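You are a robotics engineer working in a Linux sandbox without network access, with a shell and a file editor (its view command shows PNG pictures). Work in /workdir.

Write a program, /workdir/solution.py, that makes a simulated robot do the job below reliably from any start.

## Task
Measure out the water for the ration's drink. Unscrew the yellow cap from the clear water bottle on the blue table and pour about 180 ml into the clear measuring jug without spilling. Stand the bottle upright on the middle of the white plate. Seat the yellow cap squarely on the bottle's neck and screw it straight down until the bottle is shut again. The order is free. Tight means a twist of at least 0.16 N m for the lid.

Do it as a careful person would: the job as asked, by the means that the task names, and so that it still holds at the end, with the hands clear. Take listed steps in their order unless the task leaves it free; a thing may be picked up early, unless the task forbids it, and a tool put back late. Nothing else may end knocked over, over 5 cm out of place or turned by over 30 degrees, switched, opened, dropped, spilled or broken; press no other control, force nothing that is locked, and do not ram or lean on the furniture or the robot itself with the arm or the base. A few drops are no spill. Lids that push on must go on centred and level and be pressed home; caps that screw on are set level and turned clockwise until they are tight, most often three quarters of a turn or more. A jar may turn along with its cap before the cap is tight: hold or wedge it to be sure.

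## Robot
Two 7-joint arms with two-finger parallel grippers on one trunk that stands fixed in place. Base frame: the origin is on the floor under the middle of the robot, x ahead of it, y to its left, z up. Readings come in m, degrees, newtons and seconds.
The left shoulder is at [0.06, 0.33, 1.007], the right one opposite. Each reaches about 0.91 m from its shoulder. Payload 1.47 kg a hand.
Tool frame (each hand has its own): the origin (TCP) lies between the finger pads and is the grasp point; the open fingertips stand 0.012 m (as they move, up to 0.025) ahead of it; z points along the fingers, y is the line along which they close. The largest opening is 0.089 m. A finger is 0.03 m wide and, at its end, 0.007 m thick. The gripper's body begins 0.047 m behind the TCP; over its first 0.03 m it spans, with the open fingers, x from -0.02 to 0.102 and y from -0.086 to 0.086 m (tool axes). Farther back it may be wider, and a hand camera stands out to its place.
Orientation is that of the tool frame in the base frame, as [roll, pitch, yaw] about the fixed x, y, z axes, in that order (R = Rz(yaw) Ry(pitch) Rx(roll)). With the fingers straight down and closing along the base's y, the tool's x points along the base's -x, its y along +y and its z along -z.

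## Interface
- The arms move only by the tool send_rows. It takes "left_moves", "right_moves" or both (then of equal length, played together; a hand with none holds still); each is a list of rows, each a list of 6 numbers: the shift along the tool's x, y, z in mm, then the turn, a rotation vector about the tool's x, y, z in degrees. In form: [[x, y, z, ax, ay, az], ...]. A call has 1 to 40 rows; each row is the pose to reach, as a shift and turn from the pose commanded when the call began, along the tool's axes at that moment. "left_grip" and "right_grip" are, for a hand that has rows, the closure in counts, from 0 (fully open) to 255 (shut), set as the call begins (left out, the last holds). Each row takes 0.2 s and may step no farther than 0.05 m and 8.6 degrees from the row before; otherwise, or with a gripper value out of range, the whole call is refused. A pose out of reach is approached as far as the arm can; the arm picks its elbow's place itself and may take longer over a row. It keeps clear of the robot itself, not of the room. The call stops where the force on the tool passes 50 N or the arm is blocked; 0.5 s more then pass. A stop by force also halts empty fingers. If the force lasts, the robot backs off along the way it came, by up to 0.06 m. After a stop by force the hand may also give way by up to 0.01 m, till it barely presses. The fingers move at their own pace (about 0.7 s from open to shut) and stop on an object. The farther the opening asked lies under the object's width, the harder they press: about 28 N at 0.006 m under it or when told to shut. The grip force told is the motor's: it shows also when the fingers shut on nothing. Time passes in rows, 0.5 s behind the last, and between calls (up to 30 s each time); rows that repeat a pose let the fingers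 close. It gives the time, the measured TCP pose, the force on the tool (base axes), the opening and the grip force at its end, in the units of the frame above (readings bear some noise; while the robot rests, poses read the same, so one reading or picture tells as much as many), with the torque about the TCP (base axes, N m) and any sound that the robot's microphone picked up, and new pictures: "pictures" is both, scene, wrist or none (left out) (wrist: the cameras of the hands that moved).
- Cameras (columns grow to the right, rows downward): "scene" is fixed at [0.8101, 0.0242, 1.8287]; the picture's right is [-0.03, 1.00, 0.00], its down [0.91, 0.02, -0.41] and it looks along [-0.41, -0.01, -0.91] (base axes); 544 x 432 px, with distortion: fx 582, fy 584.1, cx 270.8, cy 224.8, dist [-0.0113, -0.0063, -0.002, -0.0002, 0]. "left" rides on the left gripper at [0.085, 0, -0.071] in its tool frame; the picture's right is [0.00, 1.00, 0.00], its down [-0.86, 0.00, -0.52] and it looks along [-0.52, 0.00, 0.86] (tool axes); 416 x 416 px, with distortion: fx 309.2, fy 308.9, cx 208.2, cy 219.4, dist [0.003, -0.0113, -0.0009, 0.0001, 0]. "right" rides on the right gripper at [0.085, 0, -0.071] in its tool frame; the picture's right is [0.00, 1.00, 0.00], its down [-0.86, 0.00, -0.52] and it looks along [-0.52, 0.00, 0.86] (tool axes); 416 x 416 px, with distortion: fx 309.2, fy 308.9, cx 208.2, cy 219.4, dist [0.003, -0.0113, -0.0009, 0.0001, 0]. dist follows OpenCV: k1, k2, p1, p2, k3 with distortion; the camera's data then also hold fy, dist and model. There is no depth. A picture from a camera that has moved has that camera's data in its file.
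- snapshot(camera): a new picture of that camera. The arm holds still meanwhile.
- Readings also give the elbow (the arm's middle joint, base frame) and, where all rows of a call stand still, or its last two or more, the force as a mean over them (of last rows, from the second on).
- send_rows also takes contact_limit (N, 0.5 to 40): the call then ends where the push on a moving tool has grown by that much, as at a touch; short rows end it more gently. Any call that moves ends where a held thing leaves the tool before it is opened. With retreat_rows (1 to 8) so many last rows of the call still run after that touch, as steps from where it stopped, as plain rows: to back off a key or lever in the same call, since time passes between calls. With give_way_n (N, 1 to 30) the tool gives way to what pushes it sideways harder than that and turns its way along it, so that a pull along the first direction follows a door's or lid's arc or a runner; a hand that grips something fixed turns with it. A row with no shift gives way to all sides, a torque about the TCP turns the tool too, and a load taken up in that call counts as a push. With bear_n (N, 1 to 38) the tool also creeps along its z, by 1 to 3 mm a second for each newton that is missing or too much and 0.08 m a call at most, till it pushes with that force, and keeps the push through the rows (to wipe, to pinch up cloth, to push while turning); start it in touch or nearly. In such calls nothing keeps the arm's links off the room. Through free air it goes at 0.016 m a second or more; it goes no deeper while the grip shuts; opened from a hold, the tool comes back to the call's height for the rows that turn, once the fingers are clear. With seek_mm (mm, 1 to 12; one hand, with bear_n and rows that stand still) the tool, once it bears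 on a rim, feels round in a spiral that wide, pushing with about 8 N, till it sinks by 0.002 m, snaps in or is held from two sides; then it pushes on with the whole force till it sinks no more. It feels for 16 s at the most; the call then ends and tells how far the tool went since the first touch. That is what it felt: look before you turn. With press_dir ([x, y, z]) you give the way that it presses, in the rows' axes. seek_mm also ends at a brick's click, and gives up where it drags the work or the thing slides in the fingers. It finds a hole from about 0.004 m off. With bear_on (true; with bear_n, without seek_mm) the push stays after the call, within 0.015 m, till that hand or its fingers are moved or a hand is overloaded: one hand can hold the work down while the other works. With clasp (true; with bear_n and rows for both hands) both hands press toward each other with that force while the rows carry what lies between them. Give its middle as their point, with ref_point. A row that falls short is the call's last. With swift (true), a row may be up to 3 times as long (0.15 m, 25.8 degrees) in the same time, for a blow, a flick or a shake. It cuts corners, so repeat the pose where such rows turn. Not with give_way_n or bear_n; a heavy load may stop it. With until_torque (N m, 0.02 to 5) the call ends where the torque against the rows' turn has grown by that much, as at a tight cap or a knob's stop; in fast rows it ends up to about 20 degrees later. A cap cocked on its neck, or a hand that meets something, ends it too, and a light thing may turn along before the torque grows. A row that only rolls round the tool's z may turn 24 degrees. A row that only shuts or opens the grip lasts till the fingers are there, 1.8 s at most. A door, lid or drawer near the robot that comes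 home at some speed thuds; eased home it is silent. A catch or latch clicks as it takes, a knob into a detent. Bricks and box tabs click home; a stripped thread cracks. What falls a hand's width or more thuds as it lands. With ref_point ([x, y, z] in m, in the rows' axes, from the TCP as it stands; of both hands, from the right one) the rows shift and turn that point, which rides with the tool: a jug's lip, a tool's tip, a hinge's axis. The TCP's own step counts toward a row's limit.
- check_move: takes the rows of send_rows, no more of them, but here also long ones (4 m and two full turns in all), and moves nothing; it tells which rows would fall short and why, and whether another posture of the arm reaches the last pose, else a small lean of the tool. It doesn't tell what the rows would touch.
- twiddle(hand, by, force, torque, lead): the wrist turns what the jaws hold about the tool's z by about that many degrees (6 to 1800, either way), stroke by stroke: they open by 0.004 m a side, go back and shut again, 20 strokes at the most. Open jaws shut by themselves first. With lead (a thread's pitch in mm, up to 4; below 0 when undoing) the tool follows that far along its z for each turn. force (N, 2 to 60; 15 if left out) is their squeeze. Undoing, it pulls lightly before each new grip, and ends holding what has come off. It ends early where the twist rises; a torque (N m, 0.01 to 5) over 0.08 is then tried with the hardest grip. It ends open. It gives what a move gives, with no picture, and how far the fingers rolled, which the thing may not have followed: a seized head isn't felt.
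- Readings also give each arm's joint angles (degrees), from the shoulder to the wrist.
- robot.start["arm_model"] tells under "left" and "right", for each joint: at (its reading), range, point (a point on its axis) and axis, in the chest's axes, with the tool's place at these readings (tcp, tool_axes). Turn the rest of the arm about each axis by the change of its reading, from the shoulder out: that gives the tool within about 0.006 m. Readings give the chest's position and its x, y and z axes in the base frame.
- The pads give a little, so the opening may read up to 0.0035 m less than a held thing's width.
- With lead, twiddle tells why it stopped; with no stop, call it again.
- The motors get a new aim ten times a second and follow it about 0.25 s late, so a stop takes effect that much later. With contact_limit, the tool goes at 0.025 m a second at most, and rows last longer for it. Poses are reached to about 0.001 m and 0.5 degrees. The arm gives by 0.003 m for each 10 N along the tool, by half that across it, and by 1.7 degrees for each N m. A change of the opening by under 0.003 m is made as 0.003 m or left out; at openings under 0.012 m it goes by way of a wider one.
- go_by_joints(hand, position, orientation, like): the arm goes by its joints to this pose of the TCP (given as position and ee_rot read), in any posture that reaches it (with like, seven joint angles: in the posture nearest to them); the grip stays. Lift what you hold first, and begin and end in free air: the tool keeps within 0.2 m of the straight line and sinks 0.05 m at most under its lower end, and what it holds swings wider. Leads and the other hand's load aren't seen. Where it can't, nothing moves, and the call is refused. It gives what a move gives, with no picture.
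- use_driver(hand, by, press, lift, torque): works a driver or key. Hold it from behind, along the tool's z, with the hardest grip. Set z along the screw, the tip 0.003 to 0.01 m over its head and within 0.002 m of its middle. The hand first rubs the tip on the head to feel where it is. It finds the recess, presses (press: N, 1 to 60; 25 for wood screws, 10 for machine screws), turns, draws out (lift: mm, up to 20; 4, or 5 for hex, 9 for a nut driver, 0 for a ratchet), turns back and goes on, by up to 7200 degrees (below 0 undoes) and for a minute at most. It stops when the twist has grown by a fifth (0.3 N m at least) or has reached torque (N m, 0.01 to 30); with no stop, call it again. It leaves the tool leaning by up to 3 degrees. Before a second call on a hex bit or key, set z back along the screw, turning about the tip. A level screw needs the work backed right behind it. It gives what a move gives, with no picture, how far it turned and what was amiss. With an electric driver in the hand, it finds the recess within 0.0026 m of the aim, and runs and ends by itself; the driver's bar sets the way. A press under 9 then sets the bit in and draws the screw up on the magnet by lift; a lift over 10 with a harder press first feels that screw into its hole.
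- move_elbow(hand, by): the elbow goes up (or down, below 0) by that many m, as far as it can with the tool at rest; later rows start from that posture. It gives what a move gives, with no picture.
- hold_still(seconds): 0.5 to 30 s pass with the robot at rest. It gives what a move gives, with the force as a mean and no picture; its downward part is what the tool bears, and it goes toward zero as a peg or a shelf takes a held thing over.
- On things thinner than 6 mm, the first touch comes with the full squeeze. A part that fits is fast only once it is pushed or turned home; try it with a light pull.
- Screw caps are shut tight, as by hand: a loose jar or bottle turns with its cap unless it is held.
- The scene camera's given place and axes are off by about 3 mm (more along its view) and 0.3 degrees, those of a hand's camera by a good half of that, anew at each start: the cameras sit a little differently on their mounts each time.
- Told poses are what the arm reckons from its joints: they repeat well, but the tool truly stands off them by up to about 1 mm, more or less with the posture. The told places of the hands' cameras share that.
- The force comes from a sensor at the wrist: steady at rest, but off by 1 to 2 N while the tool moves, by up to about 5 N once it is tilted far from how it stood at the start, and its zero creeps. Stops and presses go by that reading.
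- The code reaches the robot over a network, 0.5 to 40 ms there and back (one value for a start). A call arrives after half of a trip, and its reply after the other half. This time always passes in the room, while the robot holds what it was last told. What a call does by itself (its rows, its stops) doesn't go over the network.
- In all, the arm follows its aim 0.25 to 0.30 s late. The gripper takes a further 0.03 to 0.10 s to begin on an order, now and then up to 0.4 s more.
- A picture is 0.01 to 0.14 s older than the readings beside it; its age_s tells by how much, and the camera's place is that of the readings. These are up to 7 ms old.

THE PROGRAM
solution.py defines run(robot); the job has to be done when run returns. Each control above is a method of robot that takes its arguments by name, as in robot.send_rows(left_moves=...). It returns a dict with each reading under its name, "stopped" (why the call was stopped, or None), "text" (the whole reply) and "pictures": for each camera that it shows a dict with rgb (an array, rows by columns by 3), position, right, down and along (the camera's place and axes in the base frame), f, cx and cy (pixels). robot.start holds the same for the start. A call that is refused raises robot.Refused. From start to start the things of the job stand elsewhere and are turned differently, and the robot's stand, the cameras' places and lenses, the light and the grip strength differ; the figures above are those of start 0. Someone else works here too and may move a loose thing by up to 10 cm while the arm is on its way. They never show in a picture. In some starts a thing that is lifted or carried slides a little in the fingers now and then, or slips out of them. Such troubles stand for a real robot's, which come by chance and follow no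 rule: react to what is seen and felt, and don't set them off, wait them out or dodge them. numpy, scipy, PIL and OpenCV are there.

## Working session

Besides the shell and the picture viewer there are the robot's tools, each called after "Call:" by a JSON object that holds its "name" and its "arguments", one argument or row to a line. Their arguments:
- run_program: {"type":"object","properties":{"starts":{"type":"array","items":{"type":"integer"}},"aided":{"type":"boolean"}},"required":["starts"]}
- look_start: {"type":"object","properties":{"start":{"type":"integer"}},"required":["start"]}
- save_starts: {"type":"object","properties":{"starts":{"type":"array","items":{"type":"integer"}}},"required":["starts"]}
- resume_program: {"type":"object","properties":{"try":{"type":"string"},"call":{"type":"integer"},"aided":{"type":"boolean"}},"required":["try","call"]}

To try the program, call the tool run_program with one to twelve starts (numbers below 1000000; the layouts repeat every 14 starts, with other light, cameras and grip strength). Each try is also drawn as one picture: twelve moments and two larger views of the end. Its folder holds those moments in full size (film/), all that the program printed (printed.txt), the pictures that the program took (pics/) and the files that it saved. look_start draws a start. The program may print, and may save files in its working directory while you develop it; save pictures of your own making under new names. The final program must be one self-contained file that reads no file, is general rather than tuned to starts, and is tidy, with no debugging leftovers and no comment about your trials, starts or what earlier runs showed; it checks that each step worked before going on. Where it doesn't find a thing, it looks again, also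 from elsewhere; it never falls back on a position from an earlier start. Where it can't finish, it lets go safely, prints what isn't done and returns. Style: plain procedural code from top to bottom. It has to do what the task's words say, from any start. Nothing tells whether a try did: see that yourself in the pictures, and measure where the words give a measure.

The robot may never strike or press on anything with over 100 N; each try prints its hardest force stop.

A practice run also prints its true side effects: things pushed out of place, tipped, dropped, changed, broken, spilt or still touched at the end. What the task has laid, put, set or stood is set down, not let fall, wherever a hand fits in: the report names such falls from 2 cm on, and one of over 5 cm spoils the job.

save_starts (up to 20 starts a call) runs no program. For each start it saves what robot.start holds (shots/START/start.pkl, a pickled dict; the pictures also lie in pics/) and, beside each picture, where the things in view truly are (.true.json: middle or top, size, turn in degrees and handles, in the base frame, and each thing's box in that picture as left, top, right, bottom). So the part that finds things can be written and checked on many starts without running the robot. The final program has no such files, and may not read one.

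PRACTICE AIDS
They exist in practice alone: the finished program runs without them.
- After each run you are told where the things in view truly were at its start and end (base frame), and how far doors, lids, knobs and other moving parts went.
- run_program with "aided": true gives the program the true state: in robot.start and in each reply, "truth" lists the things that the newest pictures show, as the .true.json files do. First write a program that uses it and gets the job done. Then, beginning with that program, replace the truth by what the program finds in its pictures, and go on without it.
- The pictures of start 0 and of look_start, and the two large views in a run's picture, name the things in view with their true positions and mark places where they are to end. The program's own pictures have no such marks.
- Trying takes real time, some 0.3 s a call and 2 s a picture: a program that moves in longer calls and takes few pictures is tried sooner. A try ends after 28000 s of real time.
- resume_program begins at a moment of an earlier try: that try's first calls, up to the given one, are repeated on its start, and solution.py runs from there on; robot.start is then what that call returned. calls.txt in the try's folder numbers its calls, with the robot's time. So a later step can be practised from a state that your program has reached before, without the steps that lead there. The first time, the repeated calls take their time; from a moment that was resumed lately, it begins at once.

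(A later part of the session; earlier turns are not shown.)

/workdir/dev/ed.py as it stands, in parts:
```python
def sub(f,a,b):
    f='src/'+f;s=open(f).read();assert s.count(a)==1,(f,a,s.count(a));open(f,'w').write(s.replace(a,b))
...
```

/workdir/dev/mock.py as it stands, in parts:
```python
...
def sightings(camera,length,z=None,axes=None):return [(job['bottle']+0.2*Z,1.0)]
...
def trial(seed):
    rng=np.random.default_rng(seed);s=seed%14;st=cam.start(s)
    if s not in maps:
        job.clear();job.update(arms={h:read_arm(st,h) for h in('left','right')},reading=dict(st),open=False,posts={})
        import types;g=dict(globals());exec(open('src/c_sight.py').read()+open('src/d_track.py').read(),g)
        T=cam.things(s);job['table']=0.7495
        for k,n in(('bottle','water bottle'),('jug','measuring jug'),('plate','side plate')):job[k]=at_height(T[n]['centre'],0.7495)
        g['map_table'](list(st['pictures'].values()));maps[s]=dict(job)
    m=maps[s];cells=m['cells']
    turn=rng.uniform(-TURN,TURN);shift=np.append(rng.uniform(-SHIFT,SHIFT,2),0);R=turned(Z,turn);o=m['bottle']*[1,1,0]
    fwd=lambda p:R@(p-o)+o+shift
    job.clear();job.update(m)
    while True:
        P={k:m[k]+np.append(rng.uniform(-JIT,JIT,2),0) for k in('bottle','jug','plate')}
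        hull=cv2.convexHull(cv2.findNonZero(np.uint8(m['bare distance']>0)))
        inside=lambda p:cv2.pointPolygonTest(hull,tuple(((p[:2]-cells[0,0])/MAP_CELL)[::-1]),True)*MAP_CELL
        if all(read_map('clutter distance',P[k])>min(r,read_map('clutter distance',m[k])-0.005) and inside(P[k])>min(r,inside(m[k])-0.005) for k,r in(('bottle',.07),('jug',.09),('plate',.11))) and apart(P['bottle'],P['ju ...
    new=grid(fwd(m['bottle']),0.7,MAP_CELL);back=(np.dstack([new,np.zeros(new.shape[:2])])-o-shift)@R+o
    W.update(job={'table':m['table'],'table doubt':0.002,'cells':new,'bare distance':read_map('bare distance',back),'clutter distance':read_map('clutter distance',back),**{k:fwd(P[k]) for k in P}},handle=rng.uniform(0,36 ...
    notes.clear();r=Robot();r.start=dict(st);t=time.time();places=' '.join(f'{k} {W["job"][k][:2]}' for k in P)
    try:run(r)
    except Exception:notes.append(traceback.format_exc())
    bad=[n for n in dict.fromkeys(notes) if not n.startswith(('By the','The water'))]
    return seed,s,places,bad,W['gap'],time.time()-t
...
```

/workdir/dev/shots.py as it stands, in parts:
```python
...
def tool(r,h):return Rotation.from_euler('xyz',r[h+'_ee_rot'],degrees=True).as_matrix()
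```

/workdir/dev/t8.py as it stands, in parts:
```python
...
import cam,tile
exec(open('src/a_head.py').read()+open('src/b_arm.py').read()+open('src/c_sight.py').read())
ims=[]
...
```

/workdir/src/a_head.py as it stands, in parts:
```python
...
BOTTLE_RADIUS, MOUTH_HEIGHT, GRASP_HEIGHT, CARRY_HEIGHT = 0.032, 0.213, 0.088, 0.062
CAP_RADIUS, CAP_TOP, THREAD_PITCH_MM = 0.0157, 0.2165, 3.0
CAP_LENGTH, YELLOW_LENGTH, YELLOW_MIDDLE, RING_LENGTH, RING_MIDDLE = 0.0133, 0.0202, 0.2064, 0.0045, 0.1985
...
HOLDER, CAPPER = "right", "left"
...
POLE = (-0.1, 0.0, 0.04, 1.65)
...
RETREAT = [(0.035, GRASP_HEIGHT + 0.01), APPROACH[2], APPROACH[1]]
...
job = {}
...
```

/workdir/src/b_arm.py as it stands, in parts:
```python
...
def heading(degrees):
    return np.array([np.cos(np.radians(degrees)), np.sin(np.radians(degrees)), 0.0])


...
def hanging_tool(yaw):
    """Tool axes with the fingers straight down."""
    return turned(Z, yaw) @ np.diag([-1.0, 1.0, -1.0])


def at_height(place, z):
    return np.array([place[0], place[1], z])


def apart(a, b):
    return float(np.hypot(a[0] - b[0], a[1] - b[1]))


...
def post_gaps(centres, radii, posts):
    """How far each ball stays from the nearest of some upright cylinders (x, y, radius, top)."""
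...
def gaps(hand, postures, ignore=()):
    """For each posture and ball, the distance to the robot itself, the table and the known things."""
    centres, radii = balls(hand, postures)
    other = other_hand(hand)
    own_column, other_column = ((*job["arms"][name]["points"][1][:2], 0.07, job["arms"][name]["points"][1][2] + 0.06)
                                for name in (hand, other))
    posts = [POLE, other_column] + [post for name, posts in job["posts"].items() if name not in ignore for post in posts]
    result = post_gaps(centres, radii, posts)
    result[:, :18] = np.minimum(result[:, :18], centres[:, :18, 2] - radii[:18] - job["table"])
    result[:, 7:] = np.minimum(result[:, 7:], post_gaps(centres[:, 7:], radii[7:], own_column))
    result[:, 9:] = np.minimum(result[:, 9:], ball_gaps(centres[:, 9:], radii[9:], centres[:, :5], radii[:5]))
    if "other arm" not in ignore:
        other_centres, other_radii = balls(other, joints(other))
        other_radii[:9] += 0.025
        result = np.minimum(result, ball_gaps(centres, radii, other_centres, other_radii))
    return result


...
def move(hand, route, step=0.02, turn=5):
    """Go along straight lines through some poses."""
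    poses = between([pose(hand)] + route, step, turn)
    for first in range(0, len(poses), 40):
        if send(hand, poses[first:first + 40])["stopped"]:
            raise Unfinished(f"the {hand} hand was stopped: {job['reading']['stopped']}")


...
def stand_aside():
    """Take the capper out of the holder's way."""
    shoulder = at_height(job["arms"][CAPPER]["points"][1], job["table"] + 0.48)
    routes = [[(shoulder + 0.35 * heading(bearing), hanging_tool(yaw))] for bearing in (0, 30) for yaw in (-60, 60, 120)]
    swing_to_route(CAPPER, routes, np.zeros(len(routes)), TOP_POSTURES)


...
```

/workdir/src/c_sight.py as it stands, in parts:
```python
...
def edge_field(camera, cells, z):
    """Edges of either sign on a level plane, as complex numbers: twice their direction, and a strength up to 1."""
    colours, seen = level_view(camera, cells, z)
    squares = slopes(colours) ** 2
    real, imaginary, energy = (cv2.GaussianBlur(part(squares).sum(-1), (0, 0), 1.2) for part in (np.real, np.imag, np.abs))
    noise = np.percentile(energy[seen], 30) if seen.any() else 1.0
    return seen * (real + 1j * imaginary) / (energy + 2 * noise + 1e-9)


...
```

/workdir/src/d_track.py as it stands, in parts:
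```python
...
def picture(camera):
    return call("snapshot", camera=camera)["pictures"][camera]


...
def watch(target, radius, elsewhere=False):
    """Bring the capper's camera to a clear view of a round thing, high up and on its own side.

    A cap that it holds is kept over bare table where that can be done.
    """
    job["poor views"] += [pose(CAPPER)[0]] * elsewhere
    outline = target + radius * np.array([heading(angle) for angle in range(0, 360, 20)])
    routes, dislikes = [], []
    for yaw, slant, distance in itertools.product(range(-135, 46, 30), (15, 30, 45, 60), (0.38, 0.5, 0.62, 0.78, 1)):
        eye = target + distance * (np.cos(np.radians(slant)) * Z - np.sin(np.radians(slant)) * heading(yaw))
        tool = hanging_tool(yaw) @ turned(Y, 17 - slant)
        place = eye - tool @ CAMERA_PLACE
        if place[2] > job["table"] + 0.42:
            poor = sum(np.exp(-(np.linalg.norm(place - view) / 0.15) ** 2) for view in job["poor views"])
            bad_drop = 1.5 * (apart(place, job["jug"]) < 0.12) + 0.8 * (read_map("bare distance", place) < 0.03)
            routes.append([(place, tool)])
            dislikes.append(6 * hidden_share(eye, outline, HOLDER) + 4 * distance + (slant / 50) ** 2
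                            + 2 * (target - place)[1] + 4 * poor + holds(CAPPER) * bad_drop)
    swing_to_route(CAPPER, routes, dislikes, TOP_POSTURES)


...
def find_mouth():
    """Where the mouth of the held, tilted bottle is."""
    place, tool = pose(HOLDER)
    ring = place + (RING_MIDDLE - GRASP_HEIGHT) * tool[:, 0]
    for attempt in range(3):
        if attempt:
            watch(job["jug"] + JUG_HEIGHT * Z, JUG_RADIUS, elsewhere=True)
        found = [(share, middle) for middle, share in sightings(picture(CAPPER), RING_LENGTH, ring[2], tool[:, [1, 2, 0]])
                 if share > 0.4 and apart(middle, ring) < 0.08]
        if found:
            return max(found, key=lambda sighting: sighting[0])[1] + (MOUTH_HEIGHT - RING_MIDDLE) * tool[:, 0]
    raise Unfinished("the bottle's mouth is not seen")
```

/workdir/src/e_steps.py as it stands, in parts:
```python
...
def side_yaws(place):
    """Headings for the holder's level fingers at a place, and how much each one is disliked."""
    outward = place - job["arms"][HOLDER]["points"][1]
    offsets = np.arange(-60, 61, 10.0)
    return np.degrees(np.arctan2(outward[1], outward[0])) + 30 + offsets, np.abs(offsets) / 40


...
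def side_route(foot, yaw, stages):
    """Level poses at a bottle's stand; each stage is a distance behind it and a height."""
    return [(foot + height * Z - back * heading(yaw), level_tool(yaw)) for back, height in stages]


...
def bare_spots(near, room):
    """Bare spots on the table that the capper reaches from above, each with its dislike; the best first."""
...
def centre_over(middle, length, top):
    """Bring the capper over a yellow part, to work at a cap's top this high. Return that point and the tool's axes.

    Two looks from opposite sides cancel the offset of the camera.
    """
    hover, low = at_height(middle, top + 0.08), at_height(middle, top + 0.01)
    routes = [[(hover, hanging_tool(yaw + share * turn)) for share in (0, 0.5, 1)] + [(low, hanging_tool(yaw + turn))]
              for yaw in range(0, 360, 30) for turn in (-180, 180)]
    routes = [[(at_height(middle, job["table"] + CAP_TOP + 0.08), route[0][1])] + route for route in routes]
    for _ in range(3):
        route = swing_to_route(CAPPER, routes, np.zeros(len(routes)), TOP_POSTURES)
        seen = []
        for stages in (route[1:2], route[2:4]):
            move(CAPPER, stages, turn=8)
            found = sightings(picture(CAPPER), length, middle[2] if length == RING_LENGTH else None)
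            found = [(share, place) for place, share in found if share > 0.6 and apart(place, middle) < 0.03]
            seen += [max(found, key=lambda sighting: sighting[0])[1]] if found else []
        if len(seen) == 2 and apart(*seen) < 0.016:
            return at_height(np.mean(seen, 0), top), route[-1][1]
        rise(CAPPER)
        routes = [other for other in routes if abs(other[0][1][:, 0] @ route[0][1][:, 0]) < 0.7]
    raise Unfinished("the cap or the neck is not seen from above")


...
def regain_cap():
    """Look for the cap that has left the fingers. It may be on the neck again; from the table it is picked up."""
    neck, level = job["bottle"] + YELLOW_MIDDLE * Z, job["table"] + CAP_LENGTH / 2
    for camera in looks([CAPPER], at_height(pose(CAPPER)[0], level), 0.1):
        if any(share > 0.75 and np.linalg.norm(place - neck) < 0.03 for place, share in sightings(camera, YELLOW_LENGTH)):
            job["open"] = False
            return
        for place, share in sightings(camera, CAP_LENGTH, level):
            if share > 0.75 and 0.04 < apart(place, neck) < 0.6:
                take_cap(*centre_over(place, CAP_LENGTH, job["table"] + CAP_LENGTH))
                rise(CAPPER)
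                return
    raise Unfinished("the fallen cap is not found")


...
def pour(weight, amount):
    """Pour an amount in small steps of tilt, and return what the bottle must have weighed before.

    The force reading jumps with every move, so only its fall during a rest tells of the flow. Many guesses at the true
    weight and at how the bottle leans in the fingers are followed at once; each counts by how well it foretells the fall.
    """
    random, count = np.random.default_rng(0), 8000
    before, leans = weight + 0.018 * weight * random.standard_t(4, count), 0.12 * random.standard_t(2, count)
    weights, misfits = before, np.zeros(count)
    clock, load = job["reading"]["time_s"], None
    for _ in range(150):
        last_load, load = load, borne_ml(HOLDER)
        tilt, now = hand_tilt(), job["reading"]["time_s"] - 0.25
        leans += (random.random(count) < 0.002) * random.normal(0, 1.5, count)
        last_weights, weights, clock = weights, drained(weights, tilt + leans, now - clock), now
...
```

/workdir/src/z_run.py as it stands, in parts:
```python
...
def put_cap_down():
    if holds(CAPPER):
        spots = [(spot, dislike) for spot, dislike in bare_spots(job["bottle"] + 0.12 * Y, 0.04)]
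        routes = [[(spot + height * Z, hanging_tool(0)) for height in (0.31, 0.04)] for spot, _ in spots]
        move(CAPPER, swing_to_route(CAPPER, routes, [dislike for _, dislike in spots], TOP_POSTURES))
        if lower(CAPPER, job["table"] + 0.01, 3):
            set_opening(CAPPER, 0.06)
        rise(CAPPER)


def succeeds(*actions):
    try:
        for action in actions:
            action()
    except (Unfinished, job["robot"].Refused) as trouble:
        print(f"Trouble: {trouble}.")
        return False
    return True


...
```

```bash
cd /workdir && cat > /tmp/e.py <<'EOF'
exec(open('dev/ed.py').read())
sub('b_arm.py','''    posts = [POLE, other_column] + [post for name, posts in job["posts"].items() if name not in ignore for post in posts]
    result = post_gaps(centres, radii, posts)
''','''    things = [post for name, posts in job["posts"].items() if name not in ignore for post in posts]
    result = post_gaps(centres, radii, [POLE, other_column] + things)
''')
sub('b_arm.py','''    routes = [[(shoulder + 0.35 * heading(bearing), hanging_tool(yaw))] for bearing in (0, 30) for yaw in (-60, 60, 120)]
''','''    routes = [[(shoulder + 0.35 * heading(bearing), hanging_tool(yaw))]
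              for bearing in (0, 30) for yaw in (-60, 60, 120)]
''')
sub('c_sight.py','''    real, imaginary, energy = (cv2.GaussianBlur(part(squares).sum(-1), (0, 0), 1.2) for part in (np.real, np.imag, np.abs))
''','''    real, imaginary, energy = (cv2.GaussianBlur(part(squares).sum(-1), (0, 0), 1.2)
                               for part in (np.real, np.imag, np.abs))
''')
sub('d_track.py','''        found = [(share, middle) for middle, share in sightings(picture(CAPPER), RING_LENGTH, ring[2], tool[:, [1, 2, 0]])
                 if share > 0.4 and apart(middle, ring) < 0.08]
''','''        found = sightings(picture(CAPPER), RING_LENGTH, ring[2], tool[:, [1, 2, 0]])
        found = [(share, middle) for middle, share in found if share > 0.4 and apart(middle, ring) < 0.08]
''')
sub('e_steps.py','''    routes, dislikes = [], []
    for spot, dislike in spots:
        yaws, yaw_dislikes = side_yaws(spot)
        routes += [side_route(spot, yaw, [(0, GRASP_HEIGHT + CARRY_HEIGHT), (0, GRASP_HEIGHT)] + RETREAT) for yaw in yaws]
''','''    routes, dislikes, stages = [], [], [(0, GRASP_HEIGHT + CARRY_HEIGHT), (0, GRASP_HEIGHT)] + RETREAT
    for spot, dislike in spots:
        yaws, yaw_dislikes = side_yaws(spot)
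        routes += [side_route(spot, yaw, stages) for yaw in yaws]
''')
sub('e_steps.py','''        if any(share > 0.75 and np.linalg.norm(place - neck) < 0.03 for place, share in sightings(camera, YELLOW_LENGTH)):
''','''        whole = sightings(camera, YELLOW_LENGTH)
        if any(share > 0.75 and np.linalg.norm(place - neck) < 0.03 for place, share in whole):
''')
sub('e_steps.py','''    The force reading jumps with every move, so only its fall during a rest tells of the flow. Many guesses at the true
    weight and at how the bottle leans in the fingers are followed at once; each counts by how well it foretells the fall.
''','''    The force reading jumps with every move, so only its fall during a rest tells of the flow. Many guesses at the
    true weight and at how the bottle leans in the fingers are followed at once; each counts by how well it foretells
    that fall.
''')
sub('e_steps.py','''    routes = [[(hover, hanging_tool(yaw + share * turn)) for share in (0, 0.5, 1)] + [(low, hanging_tool(yaw + turn))]
              for yaw in range(0, 360, 30) for turn in (-180, 180)]
    routes = [[(at_height(middle, job["table"] + CAP_TOP + 0.08), route[0][1])] + route for route in routes]
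''','''    stages = (at_height(middle, job["table"] + CAP_TOP + 0.08), 0), (hover, 0), (hover, 0.5), (hover, 1), (low, 1)
    routes = [[(place, hanging_tool(yaw + share * turn)) for place, share in stages]
              for yaw in range(0, 360, 30) for turn in (-180, 180)]
''')
sub('e_steps.py','''        for stages in (route[1:2], route[2:4]):
            move(CAPPER, stages, turn=8)
''','''        for leg in (route[1:2], route[2:4]):
            move(CAPPER, leg, turn=8)
''')
sub('z_run.py','''        spots = [(spot, dislike) for spot, dislike in bare_spots(job["bottle"] + 0.12 * Y, 0.04)]
''','''        spots = bare_spots(job["bottle"] + 0.12 * Y, 0.04)
''')
sub('z_run.py','except (Unfinished, job["robot"].Refused) as trouble:','except (Unfinished, ValueError, job["robot"].Refused) as trouble:')
EOF
python3 /tmp/e.py;  awk 'length>120{print FILENAME":"FNR": "length": "$0}' src/*.py; N=2 python3 dev/mock.py 0 14 0 0 0; sh dev/build.sh dev/log.py
```

```text
failed 0 of 14
```

Call:
{"name": "run_program", "arguments": {
  "starts": [251,211,300,301,302,303,304,305,306,307,308,309],
  "aided": true
}}

```text
start 251: the program ran to its end; ended at 357 s after 215 calls; force stops 0; side effects: none; picture: runs/038_start251/film.png
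truly, at the start (base frame, m): water bottle middle [0.517, -0.12, 0.856], turned -94.0 degrees; measuring jug middle [0.618, 0.09, 0.822], turned 42.0 degrees; side plate middle [0.66, -0.233, 0.76], turned -136.0 degrees; lid middle [0.517, -0.12, 0.96], turned -94.0 degrees
truly, at the end (base frame, m): water bottle middle [0.665, -0.233, 0.863], turned -103.0 degrees; measuring jug middle [0.618, 0.09, 0.822], turned 42.0 degrees; side plate middle [0.66, -0.233, 0.76], turned -136.0 degrees; lid middle [0.665, -0.233, 0.966], turned 15.0 degrees
truly, parts that move: dial turns from 0 (shut) to 355 (open) degrees: 0 at the start, 0 to 0 on the way, 0 at the end; kitchen scale tare button slides from 0 (shut) to 2 (open) mm: -0 at the start, -0 to -0 on the way, -0 at the end
By the bottle's weight, the jug holds 178 ml.
The water is measured out, and the shut bottle stands on the plate.
calls 215 time 357.1

start 211: the program ran to its end; ended at 339 s after 205 calls; force stops 0; side effects: none; picture: runs/038_start211/film.png
truly, at the start (base frame, m): water bottle middle [0.359, -0.219, 0.856], turned -111.0 degrees; measuring jug middle [0.509, -0.004, 0.822], turned 15.0 degrees; side plate middle [0.33, -0.627, 0.76], turned 132.0 degrees; lid middle [0.359, -0.219, 0.96], turned -111.0 degrees; dial middle [0.68, -0.1, 0.798], turned to 0.0 degrees (shut 0.0, open 355.0)
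truly, at the end (base frame, m): water bottle middle [0.33, -0.627, 0.863], turned -153.0 degrees; measuring jug middle [0.509, -0.004, 0.822], turned 15.0 degrees; side plate middle [0.33, -0.627, 0.76], turned 132.0 degrees; lid middle [0.33, -0.627, 0.966], turned 25.0 degrees
truly, parts that move: dial turns from 0 (shut) to 355 (open) degrees: 0 at the start, 0 to 0 on the way, 0 at the end; kitchen scale tare button slides from 0 (shut) to 2 (open) mm: -0 at the start, -0 to -0 on the way, -0 at the end
By the bottle's weight, the jug holds 181 ml.
The water is measured out, and the shut bottle stands on the plate.
calls 205 time 339.1

start 300: the program ran to its end; ended at 367 s after 225 calls; force stops 0; side effects: none; picture: runs/038_start300/film.png
truly, at the start (base frame, m): water bottle middle [0.402, -0.421, 0.856], turned 132.0 degrees; measuring jug middle [0.513, -0.041, 0.822], turned -38.0 degrees; side plate middle [0.319, -0.669, 0.76], turned 138.0 degrees; lid middle [0.402, -0.421, 0.96], turned 132.0 degrees
truly, at the end (base frame, m): water bottle middle [0.318, -0.669, 0.863], turned 112.0 degrees; measuring jug middle [0.513, -0.041, 0.822], turned -38.0 degrees; side plate middle [0.319, -0.669, 0.76], turned 138.0 degrees; lid middle [0.318, -0.669, 0.966], turned 26.0 degrees
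truly, parts that move: dial turns from 0 (shut) to 355 (open) degrees: 0 at the start, 0 to 0 on the way, 0 at the end; kitchen scale tare button slides from 0 (shut) to 2 (open) mm: -0 at the start, -0 to -0 on the way, -0 at the end
By the bottle's weight, the jug holds 180 ml.
The water is measured out, and the shut bottle stands on the plate.
calls 225 time 367.3

start 301: the program ran to its end; ended at 332 s after 199 calls; force stops 0; side effects: none; picture: runs/038_start301/film.png
truly, at the start (base frame, m): water bottle middle [0.619, 0.048, 0.856], turned -159.0 degrees; measuring jug middle [0.536, 0.292, 0.822], turned -137.0 degrees; side plate middle [0.763, -0.189, 0.76], turned 128.0 degrees; lid middle [0.619, 0.048, 0.96], turned -159.0 degrees
truly, at the end (base frame, m): water bottle middle [0.764, -0.19, 0.863], turned 176.0 degrees; measuring jug middle [0.536, 0.292, 0.822], turned -137.0 degrees; side plate middle [0.763, -0.189, 0.76], turned 128.0 degrees; lid middle [0.764, -0.19, 0.966], turned -26.0 degrees
truly, parts that move: dial turns from 0 (shut) to 355 (open) degrees: 0 at the start, 0 to 0 on the way, 0 at the end; kitchen scale tare button slides from 0 (shut) to 2 (open) mm: -0 at the start, -0 to -0 on the way, -0 at the end
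By the bottle's weight, the jug holds 169 ml.
The water is measured out, and the shut bottle stands on the plate.
calls 199 time 331.9

start 302: the program ran to its end; ended at 390 s after 230 calls; force stops 0; side effects: none; picture: runs/038_start302/film.png
truly, at the start (base frame, m): water bottle middle [0.536, -0.078, 0.856], turned -88.0 degrees; measuring jug middle [0.51, 0.283, 0.822], turned -36.0 degrees; side plate middle [0.721, -0.277, 0.76], turned -102.0 degrees; lid middle [0.536, -0.078, 0.96], turned -88.0 degrees
truly, at the end (base frame, m): water bottle middle [0.722, -0.277, 0.863], turned -131.0 degrees; measuring jug middle [0.51, 0.283, 0.822], turned -36.0 degrees; side plate middle [0.721, -0.277, 0.76], turned -102.0 degrees; lid middle [0.722, -0.277, 0.966], turned -18.0 degrees
truly, parts that move: dial turns from 0 (shut) to 355 (open) degrees: 0 at the start, 0 to 0 on the way, 0 at the end; kitchen scale tare button slides from 0 (shut) to 2 (open) mm: -0 at the start, -0 to -0 on the way, -0 at the end
By the bottle's weight, the jug holds 184 ml.
The water is measured out, and the shut bottle stands on the plate.
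calls 230 time 389.6

start 303: the program ran to its end; ended at 329 s after 201 calls; force stops 0; side effects: none; picture: runs/038_start303/film.png
truly, at the start (base frame, m): water bottle middle [0.54, 0.056, 0.856], turned -178.0 degrees; measuring jug middle [0.521, 0.264, 0.822], turned 81.0 degrees; side plate middle [0.641, -0.18, 0.76], turned 45.0 degrees; lid middle [0.54, 0.056, 0.96], turned -178.0 degrees
truly, at the end (base frame, m): water bottle middle [0.641, -0.181, 0.863], turned 159.0 degrees; measuring jug middle [0.521, 0.264, 0.822], turned 81.0 degrees; side plate middle [0.641, -0.18, 0.76], turned 45.0 degrees; lid middle [0.641, -0.181, 0.966], turned -50.0 degrees
truly, parts that move: dial turns from 0 (shut) to 355 (open) degrees: 0 at the start, 0 to 0 on the way, 0 at the end; kitchen scale tare button slides from 0 (shut) to 2 (open) mm: -0 at the start, -0 to -0 on the way, -0 at the end
By the bottle's weight, the jug holds 175 ml.
The water is measured out, and the shut bottle stands on the plate.
calls 201 time 329.3

start 304: the program ran to its end; ended at 378 s after 226 calls; force stops 0; side effects: none; picture: runs/038_start304/film.png
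truly, at the start (base frame, m): water bottle middle [0.571, 0.083, 0.856], turned -153.0 degrees; measuring jug middle [0.477, 0.4, 0.822], turned -41.0 degrees; side plate middle [0.774, -0.299, 0.76], turned -44.0 degrees; lid middle [0.571, 0.083, 0.96], turned -153.0 degrees
truly, at the end (base frame, m): water bottle middle [0.778, -0.306, 0.863], turned 176.0 degrees; measuring jug middle [0.477, 0.4, 0.822], turned -41.0 degrees; side plate middle [0.774, -0.299, 0.76], turned -44.0 degrees; lid middle [0.778, -0.306, 0.966], turned 122.0 degrees
truly, parts that move: dial turns from 0 (shut) to 355 (open) degrees: 0 at the start, 0 to 0 on the way, 0 at the end; kitchen scale tare button slides from 0 (shut) to 2 (open) mm: -0 at the start, -0 to -0 on the way, -0 at the end
By the bottle's weight, the jug holds 178 ml.
The water is measured out, and the shut bottle stands on the plate.
calls 226 time 377.4

start 305: the program ran to its end; ended at 327 s after 193 calls; force stops 0; side effects: none; picture: runs/038_start305/film.png
truly, at the start (base frame, m): water bottle middle [0.518, -0.005, 0.856], turned -7.0 degrees; measuring jug middle [0.391, 0.284, 0.822], turned -134.0 degrees; side plate middle [0.664, -0.213, 0.76], turned -18.0 degrees; lid middle [0.518, -0.005, 0.96], turned -7.0 degrees
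truly, at the end (base frame, m): water bottle middle [0.664, -0.216, 0.863], turned -64.0 degrees; measuring jug middle [0.391, 0.284, 0.822], turned -134.0 degrees; side plate middle [0.664, -0.213, 0.76], turned -18.0 degrees; lid middle [0.664, -0.216, 0.966], turned 66.0 degrees
truly, parts that move: dial turns from 0 (shut) to 355 (open) degrees: 0 at the start, 0 to 0 on the way, 0 at the end; kitchen scale tare button slides from 0 (shut) to 2 (open) mm: -0 at the start, -0 to -0 on the way, -0 at the end
By the bottle's weight, the jug holds 174 ml.
The water is measured out, and the shut bottle stands on the plate.
calls 193 time 326.7

start 306: the program ran to its end; ended at 338 s after 197 calls; force stops 0; side effects: none; picture: runs/038_start306/film.png
truly, at the start (base frame, m): water bottle middle [0.559, 0.013, 0.856], turned 20.0 degrees; measuring jug middle [0.507, 0.247, 0.822], turned 36.0 degrees; side plate middle [0.722, -0.235, 0.76], turned 47.0 degrees; lid middle [0.559, 0.013, 0.96], turned 20.0 degrees
truly, at the end (base frame, m): water bottle middle [0.724, -0.234, 0.863], turned -37.0 degrees; measuring jug middle [0.507, 0.247, 0.822], turned 36.0 degrees; side plate middle [0.722, -0.235, 0.76], turned 47.0 degrees; lid middle [0.724, -0.234, 0.966], turned 127.0 degrees
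truly, parts that move: dial turns from 0 (shut) to 355 (open) degrees: 0 at the start, 0 to 0 on the way, 0 at the end
By the bottle's weight, the jug holds 182 ml.
The water is measured out, and the shut bottle stands on the plate.
calls 197 time 338.0

start 307: the program ran to its end; ended at 351 s after 214 calls; force stops 0; side effects: none; picture: runs/038_start307/film.png
truly, at the start (base frame, m): water bottle middle [0.517, -0.12, 0.856], turned -94.0 degrees; measuring jug middle [0.618, 0.09, 0.822], turned 42.0 degrees; side plate middle [0.66, -0.233, 0.76], turned -136.0 degrees; lid middle [0.517, -0.12, 0.96], turned -94.0 degrees
truly, at the end (base frame, m): water bottle middle [0.662, -0.233, 0.863], turned -116.0 degrees; measuring jug middle [0.618, 0.09, 0.822], turned 42.0 degrees; side plate middle [0.66, -0.233, 0.76], turned -136.0 degrees; lid middle [0.662, -0.233, 0.966], turned 40.0 degrees
truly, parts that move: dial turns from 0 (shut) to 355 (open) degrees: 0 at the start, 0 to 0 on the way, 0 at the end
By the bottle's weight, the jug holds 177 ml.
The water is measured out, and the shut bottle stands on the plate.
calls 214 time 350.5

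start 308: the program ran to its end; ended at 322 s after 194 calls; force stops 0; side effects: none; picture: runs/038_start308/film.png
truly, at the start (base frame, m): water bottle middle [0.52, -0.004, 0.856], turned 85.0 degrees; measuring jug middle [0.545, 0.195, 0.822], turned -82.0 degrees; side plate middle [0.644, -0.185, 0.76], turned -137.0 degrees; lid middle [0.52, -0.004, 0.96], turned 85.0 degrees
truly, at the end (base frame, m): water bottle middle [0.64, -0.183, 0.863], turned 29.0 degrees; measuring jug middle [0.545, 0.195, 0.822], turned -82.0 degrees; side plate middle [0.644, -0.185, 0.76], turned -137.0 degrees; lid middle [0.64, -0.183, 0.966], turned -108.0 degrees
truly, parts that move: dial turns from 0 (shut) to 355 (open) degrees: 0 at the start, 0 to 0 on the way, 0 at the end; kitchen scale tare button slides from 0 (shut) to 2 (open) mm: -0 at the start, -0 to -0 on the way, -0 at the end
By the bottle's weight, the jug holds 177 ml.
The water is measured out, and the shut bottle stands on the plate.
calls 194 time 321.8

start 309: the program ran to its end; ended at 371 s after 233 calls; force stops 0; side effects: none; picture: runs/038_start309/film.png
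truly, at the start (base frame, m): water bottle middle [0.359, -0.219, 0.856], turned -111.0 degrees; measuring jug middle [0.509, -0.004, 0.822], turned 15.0 degrees; side plate middle [0.33, -0.627, 0.76], turned 132.0 degrees; lid middle [0.359, -0.219, 0.96], turned -111.0 degrees
truly, at the end (base frame, m): water bottle middle [0.331, -0.631, 0.863], turned -153.0 degrees; measuring jug middle [0.509, -0.004, 0.822], turned 15.0 degrees; side plate middle [0.33, -0.627, 0.76], turned 132.0 degrees; lid middle [0.331, -0.631, 0.966], turned -4.0 degrees
truly, parts that move: dial turns from 0 (shut) to 355 (open) degrees: 0 at the start, 0 to 0 on the way, 0 at the end; kitchen scale tare button slides from 0 (shut) to 2 (open) mm: -0 at the start, -0 to -0 on the way, -0 at the end
By the bottle's weight, the jug holds 176 ml.
The water is measured out, and the shut bottle stands on the plate.
calls 233 time 370.8
```

```bash
cd /workdir; python3 dev/t19.py '038_*' | grep runs; for d in runs/038_*; do echo "== $d: watches $(grep -c '^watch' $d/log.txt) carries $(grep -c '^carry' $d/log.txt) refused $(grep -c REFUSED $d/log.txt) seek $(grep -c 'it sank' $d/log.txt)"; grep "find_mouth\|TRUE MOVE" $d/log.txt | cut -c1-80; grep "^find_jug" $d/log.txt | awk '{printf "%s |", substr($0,index($0,"]")+1)}' | cut -c1-250 | sed 's/^[^|]*|//'; echo; grep "inhand" $d/log.txt | sed 's/    ~ true //; s/water //; s/ inhand//; s/call //' | tr '\n' ';' | tr -s ' '; echo; done
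```

```text
runs/038_start211 W0 291 lean 0.15 poured 178 weigh res [  8. -14.   4. -15.   4.  -2.  -4.   0.   1.  -3.]
runs/038_start251 W0 247 lean -0.07 poured 179 weigh res [-3. -9.  9. -5.  5. -0. -0.  1.  1.  1.]
runs/038_start300 W0 296 lean 0.14 poured 175 weigh res [  2.   2. -20.  -2.   3.  -5.   7.   2.  -8.   3.]
runs/038_start301 W0 274 lean -0.3 poured 174 weigh res [  3.  12.  -3. -16.  -5.   3.   9.   5.   2.  -2.]
runs/038_start302 W0 278 lean 0.2 poured 180 weigh res [ 13. -16. -25.   8.  17.  10. -11. -23.   2.   7.]
runs/038_start303 W0 283 lean 0.0 poured 174 weigh res [ -6.   5.  -9.   9. -18.   4.  -1.   4.   3.  -7.]
runs/038_start304 W0 276 lean -0.11 poured 178 weigh res [-16.   1.  -0.  16.  11.   2.  -3.   8. -12.   5.]
runs/038_start305 W0 251 lean 0.0 poured 165 weigh res [-30. -28.  22.   2.   1.  -1.   2.   6.  -7.   4.]
runs/038_start306 W0 222 lean 0.2 poured 170 weigh res [-27.  -0.  -1.   6.  -1.   2.   2.  -6.  -2.  -2.]
runs/038_start307 W0 293 lean -0.12 poured 177 weigh res [-2.  3.  3.  1. -1.  4. -4.  1.  5. -2.]
runs/038_start308 W0 279 lean -0.24 poured 177 weigh res [-10.  40.  28. -18. -50.  -8.  -1.   1.  20.  -5.]
runs/038_start309 W0 285 lean -0.1 poured 173 weigh res [ -2. -29.  19.   9. -11.  -0.  -3.  -2.  13.   1.]
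== runs/038_start211: watches 3 carries 3 refused 0 seek 1
find_mouth 89 from jug [-17.  -3.  -2.] -
 0.77 | 0.78 | 0.73 | 0.74 | 0.60 |

bottle [19. 0. -3. 0.] 39;lid [ 0. -0. 17. -0.] 84;bottle [20. 1. -3. -0.] 159;
== runs/038_start251: watches 4 carries 4 refused 0 seek 1
find_mouth 101 from jug [-17.  -3.   1.] -
 0.70 | 0.69 | 0.63 | 0.57 | 0.45 0.36 0.59 |

bottle [16. 0. 2. 0.] 45;lid [-0. 0. 16. -0.] 90;bottle [19. 0. 3. 0.] 175;
== runs/038_start300: watches 3 carries 4 refused 0 seek 1
find_mouth 110 from jug [-13.  -2.   0.] -
 0.85 | 0.85 | 0.81 | 0.54 0.65 | 0.50 0.60 |

bottle [19. 0. 3. -0.] 46;bottle [19. -0. -1. -1.] 103;lid [ 1. 1. 17. -0.] 103;bottle [18. 0. 2. -0.] 181;
== runs/038_start301: watches 3 carries 3 refused 0 seek 0
find_mouth 83 from jug [-10.  -2.  -1.] -
 0.86 | 0.87 | 0.83 | 0.76 | 0.59 |

bottle [21. 0. -3. 0.] 31;lid [-0. -0. 16. -0.] 78;bottle [19. 0. -1. 0.] 154;
== runs/038_start302: watches 5 carries 5 refused 0 seek 0
find_mouth 103 from jug [-48.  -8.  -5.] -
find_mouth 122 from jug [-20.  -3.  -6.] -
 0.85 | 0.84 | 0.71 | 0.36 0.37 0.78 | 0.77 | 0.78 | 0.78 | 0.66 |

bottle [20. 0. -3. -0.] 30;lid [-0. 0. 16. -0.] 85;bottle [-15. -0. -4. -0.] 88;lid [-1. 0. 12. -1.] 100;bottle [17. -0. -1. -0.] 116;bottle [14. -0. -2. -0.] 122;bottle [17. 0. -2. -0.] 194;bottle [19. -0. 1. -0.] 224;
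== runs/038_start303: watches 3 carries 3 refused 0 seek 0
find_mouth 88 from jug [-17.  -3.   2.] -
 0.91 | 0.91 | 0.80 | 0.80 | 0.67 |

bottle [16. -0. 0. -0.] 36;lid [ 0. 0. 17. -0.] 83;bottle [18. 0. -1. -0.] 158;
== runs/038_start304: watches 4 carries 5 refused 0 seek 0
find_mouth 93 from jug [-69. -12. -21.] -
find_mouth 113 from jug [-21.  -4.  -7.] -
 0.83 | 0.84 | 0.73 | 0.36 0.76 | 0.59 | 0.73 | 0.47 0.77 | 0.49 0.75 |

bottle [19. 0. -0. -0.] 32;lid [ 0. 0. 17. 0.] 87;bottle [-28. 1. -6. 6.] 89;bottle [-29. 1. -7. -0.] 92;bottle [18. 0. 2. -0.] 106;bottle [10. 0. -3. -0.] 111;bottle [17. 1. -1. -0.] 181;
== runs/038_start305: watches 3 carries 3 refused 0 seek 0
find_mouth 87 from jug [-27.  -4. -18.] -
 0.86 | 0.87 | 0.82 | 0.82 | 0.80 |

bottle [18. -0. 1. -0.] 33;bottle [18. -0. -3. 0.] 82;lid [ 2. 0. 14. 2.] 82;bottle [17. -1. 3. 0.] 157;lid [-0. 1. 8. 2.] 159;bottle [13. -0. 1. 1.] 187;
== runs/038_start306: watches 3 carries 3 refused 0 seek 1
find_mouth 83 from jug [-15.  -2.   1.] -
 0.90 | 0.90 | 0.82 | 0.83 | 0.71 |

bottle [20. 1. -2. 0.] 31;lid [ 1. 0. 16. -0.] 78;bottle [18. 0. -3. -0.] 153;bottle [19. 0. 2. -0.] 190;
== runs/038_start307: watches 4 carries 4 refused 0 seek 1
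find_mouth 105 from jug [-16.  -3.  -8.] -
 0.74 | 0.73 | 0.69 | 0.69 | 0.50

bottle [19. 1. -4. -0.] 49;lid [-1. -0. 17. 0.] 94;bottle [20. 1. -7. 0.] 98;bottle [19. 1. -6. 0.] 176;bottle [18. 1. -1. 0.] 207;
== runs/038_start308: watches 3 carries 3 refused 0 seek 0
find_mouth 81 from jug [-17.  -3.   1.] -
 0.90 | 0.90 | 0.82 | 0.83 | 0.68 |

bottle [17. 0. 2. -0.] 31;bottle [18. -0. -1. -0.] 76;lid [ 0. -0. 16. -0.] 76;bottle [20. 0. 1. -0.] 153;bottle [20. -0. -2. -0.] 187;
== runs/038_start309: watches 4 carries 3 refused 0 seek 0
find_mouth 116 from jug [-14.  -2.   3.] -
 0.80 | 0.81 | 0.76 | 0.50 0.45 0.68 | 0.57 |

bottle [18. 1. 5. 0.] 40;lid [-0. 0. 16. -0.] 97;bottle [20. 1. 7. 0.] 188;bottle [20. 0. -0. -0.] 226;
```

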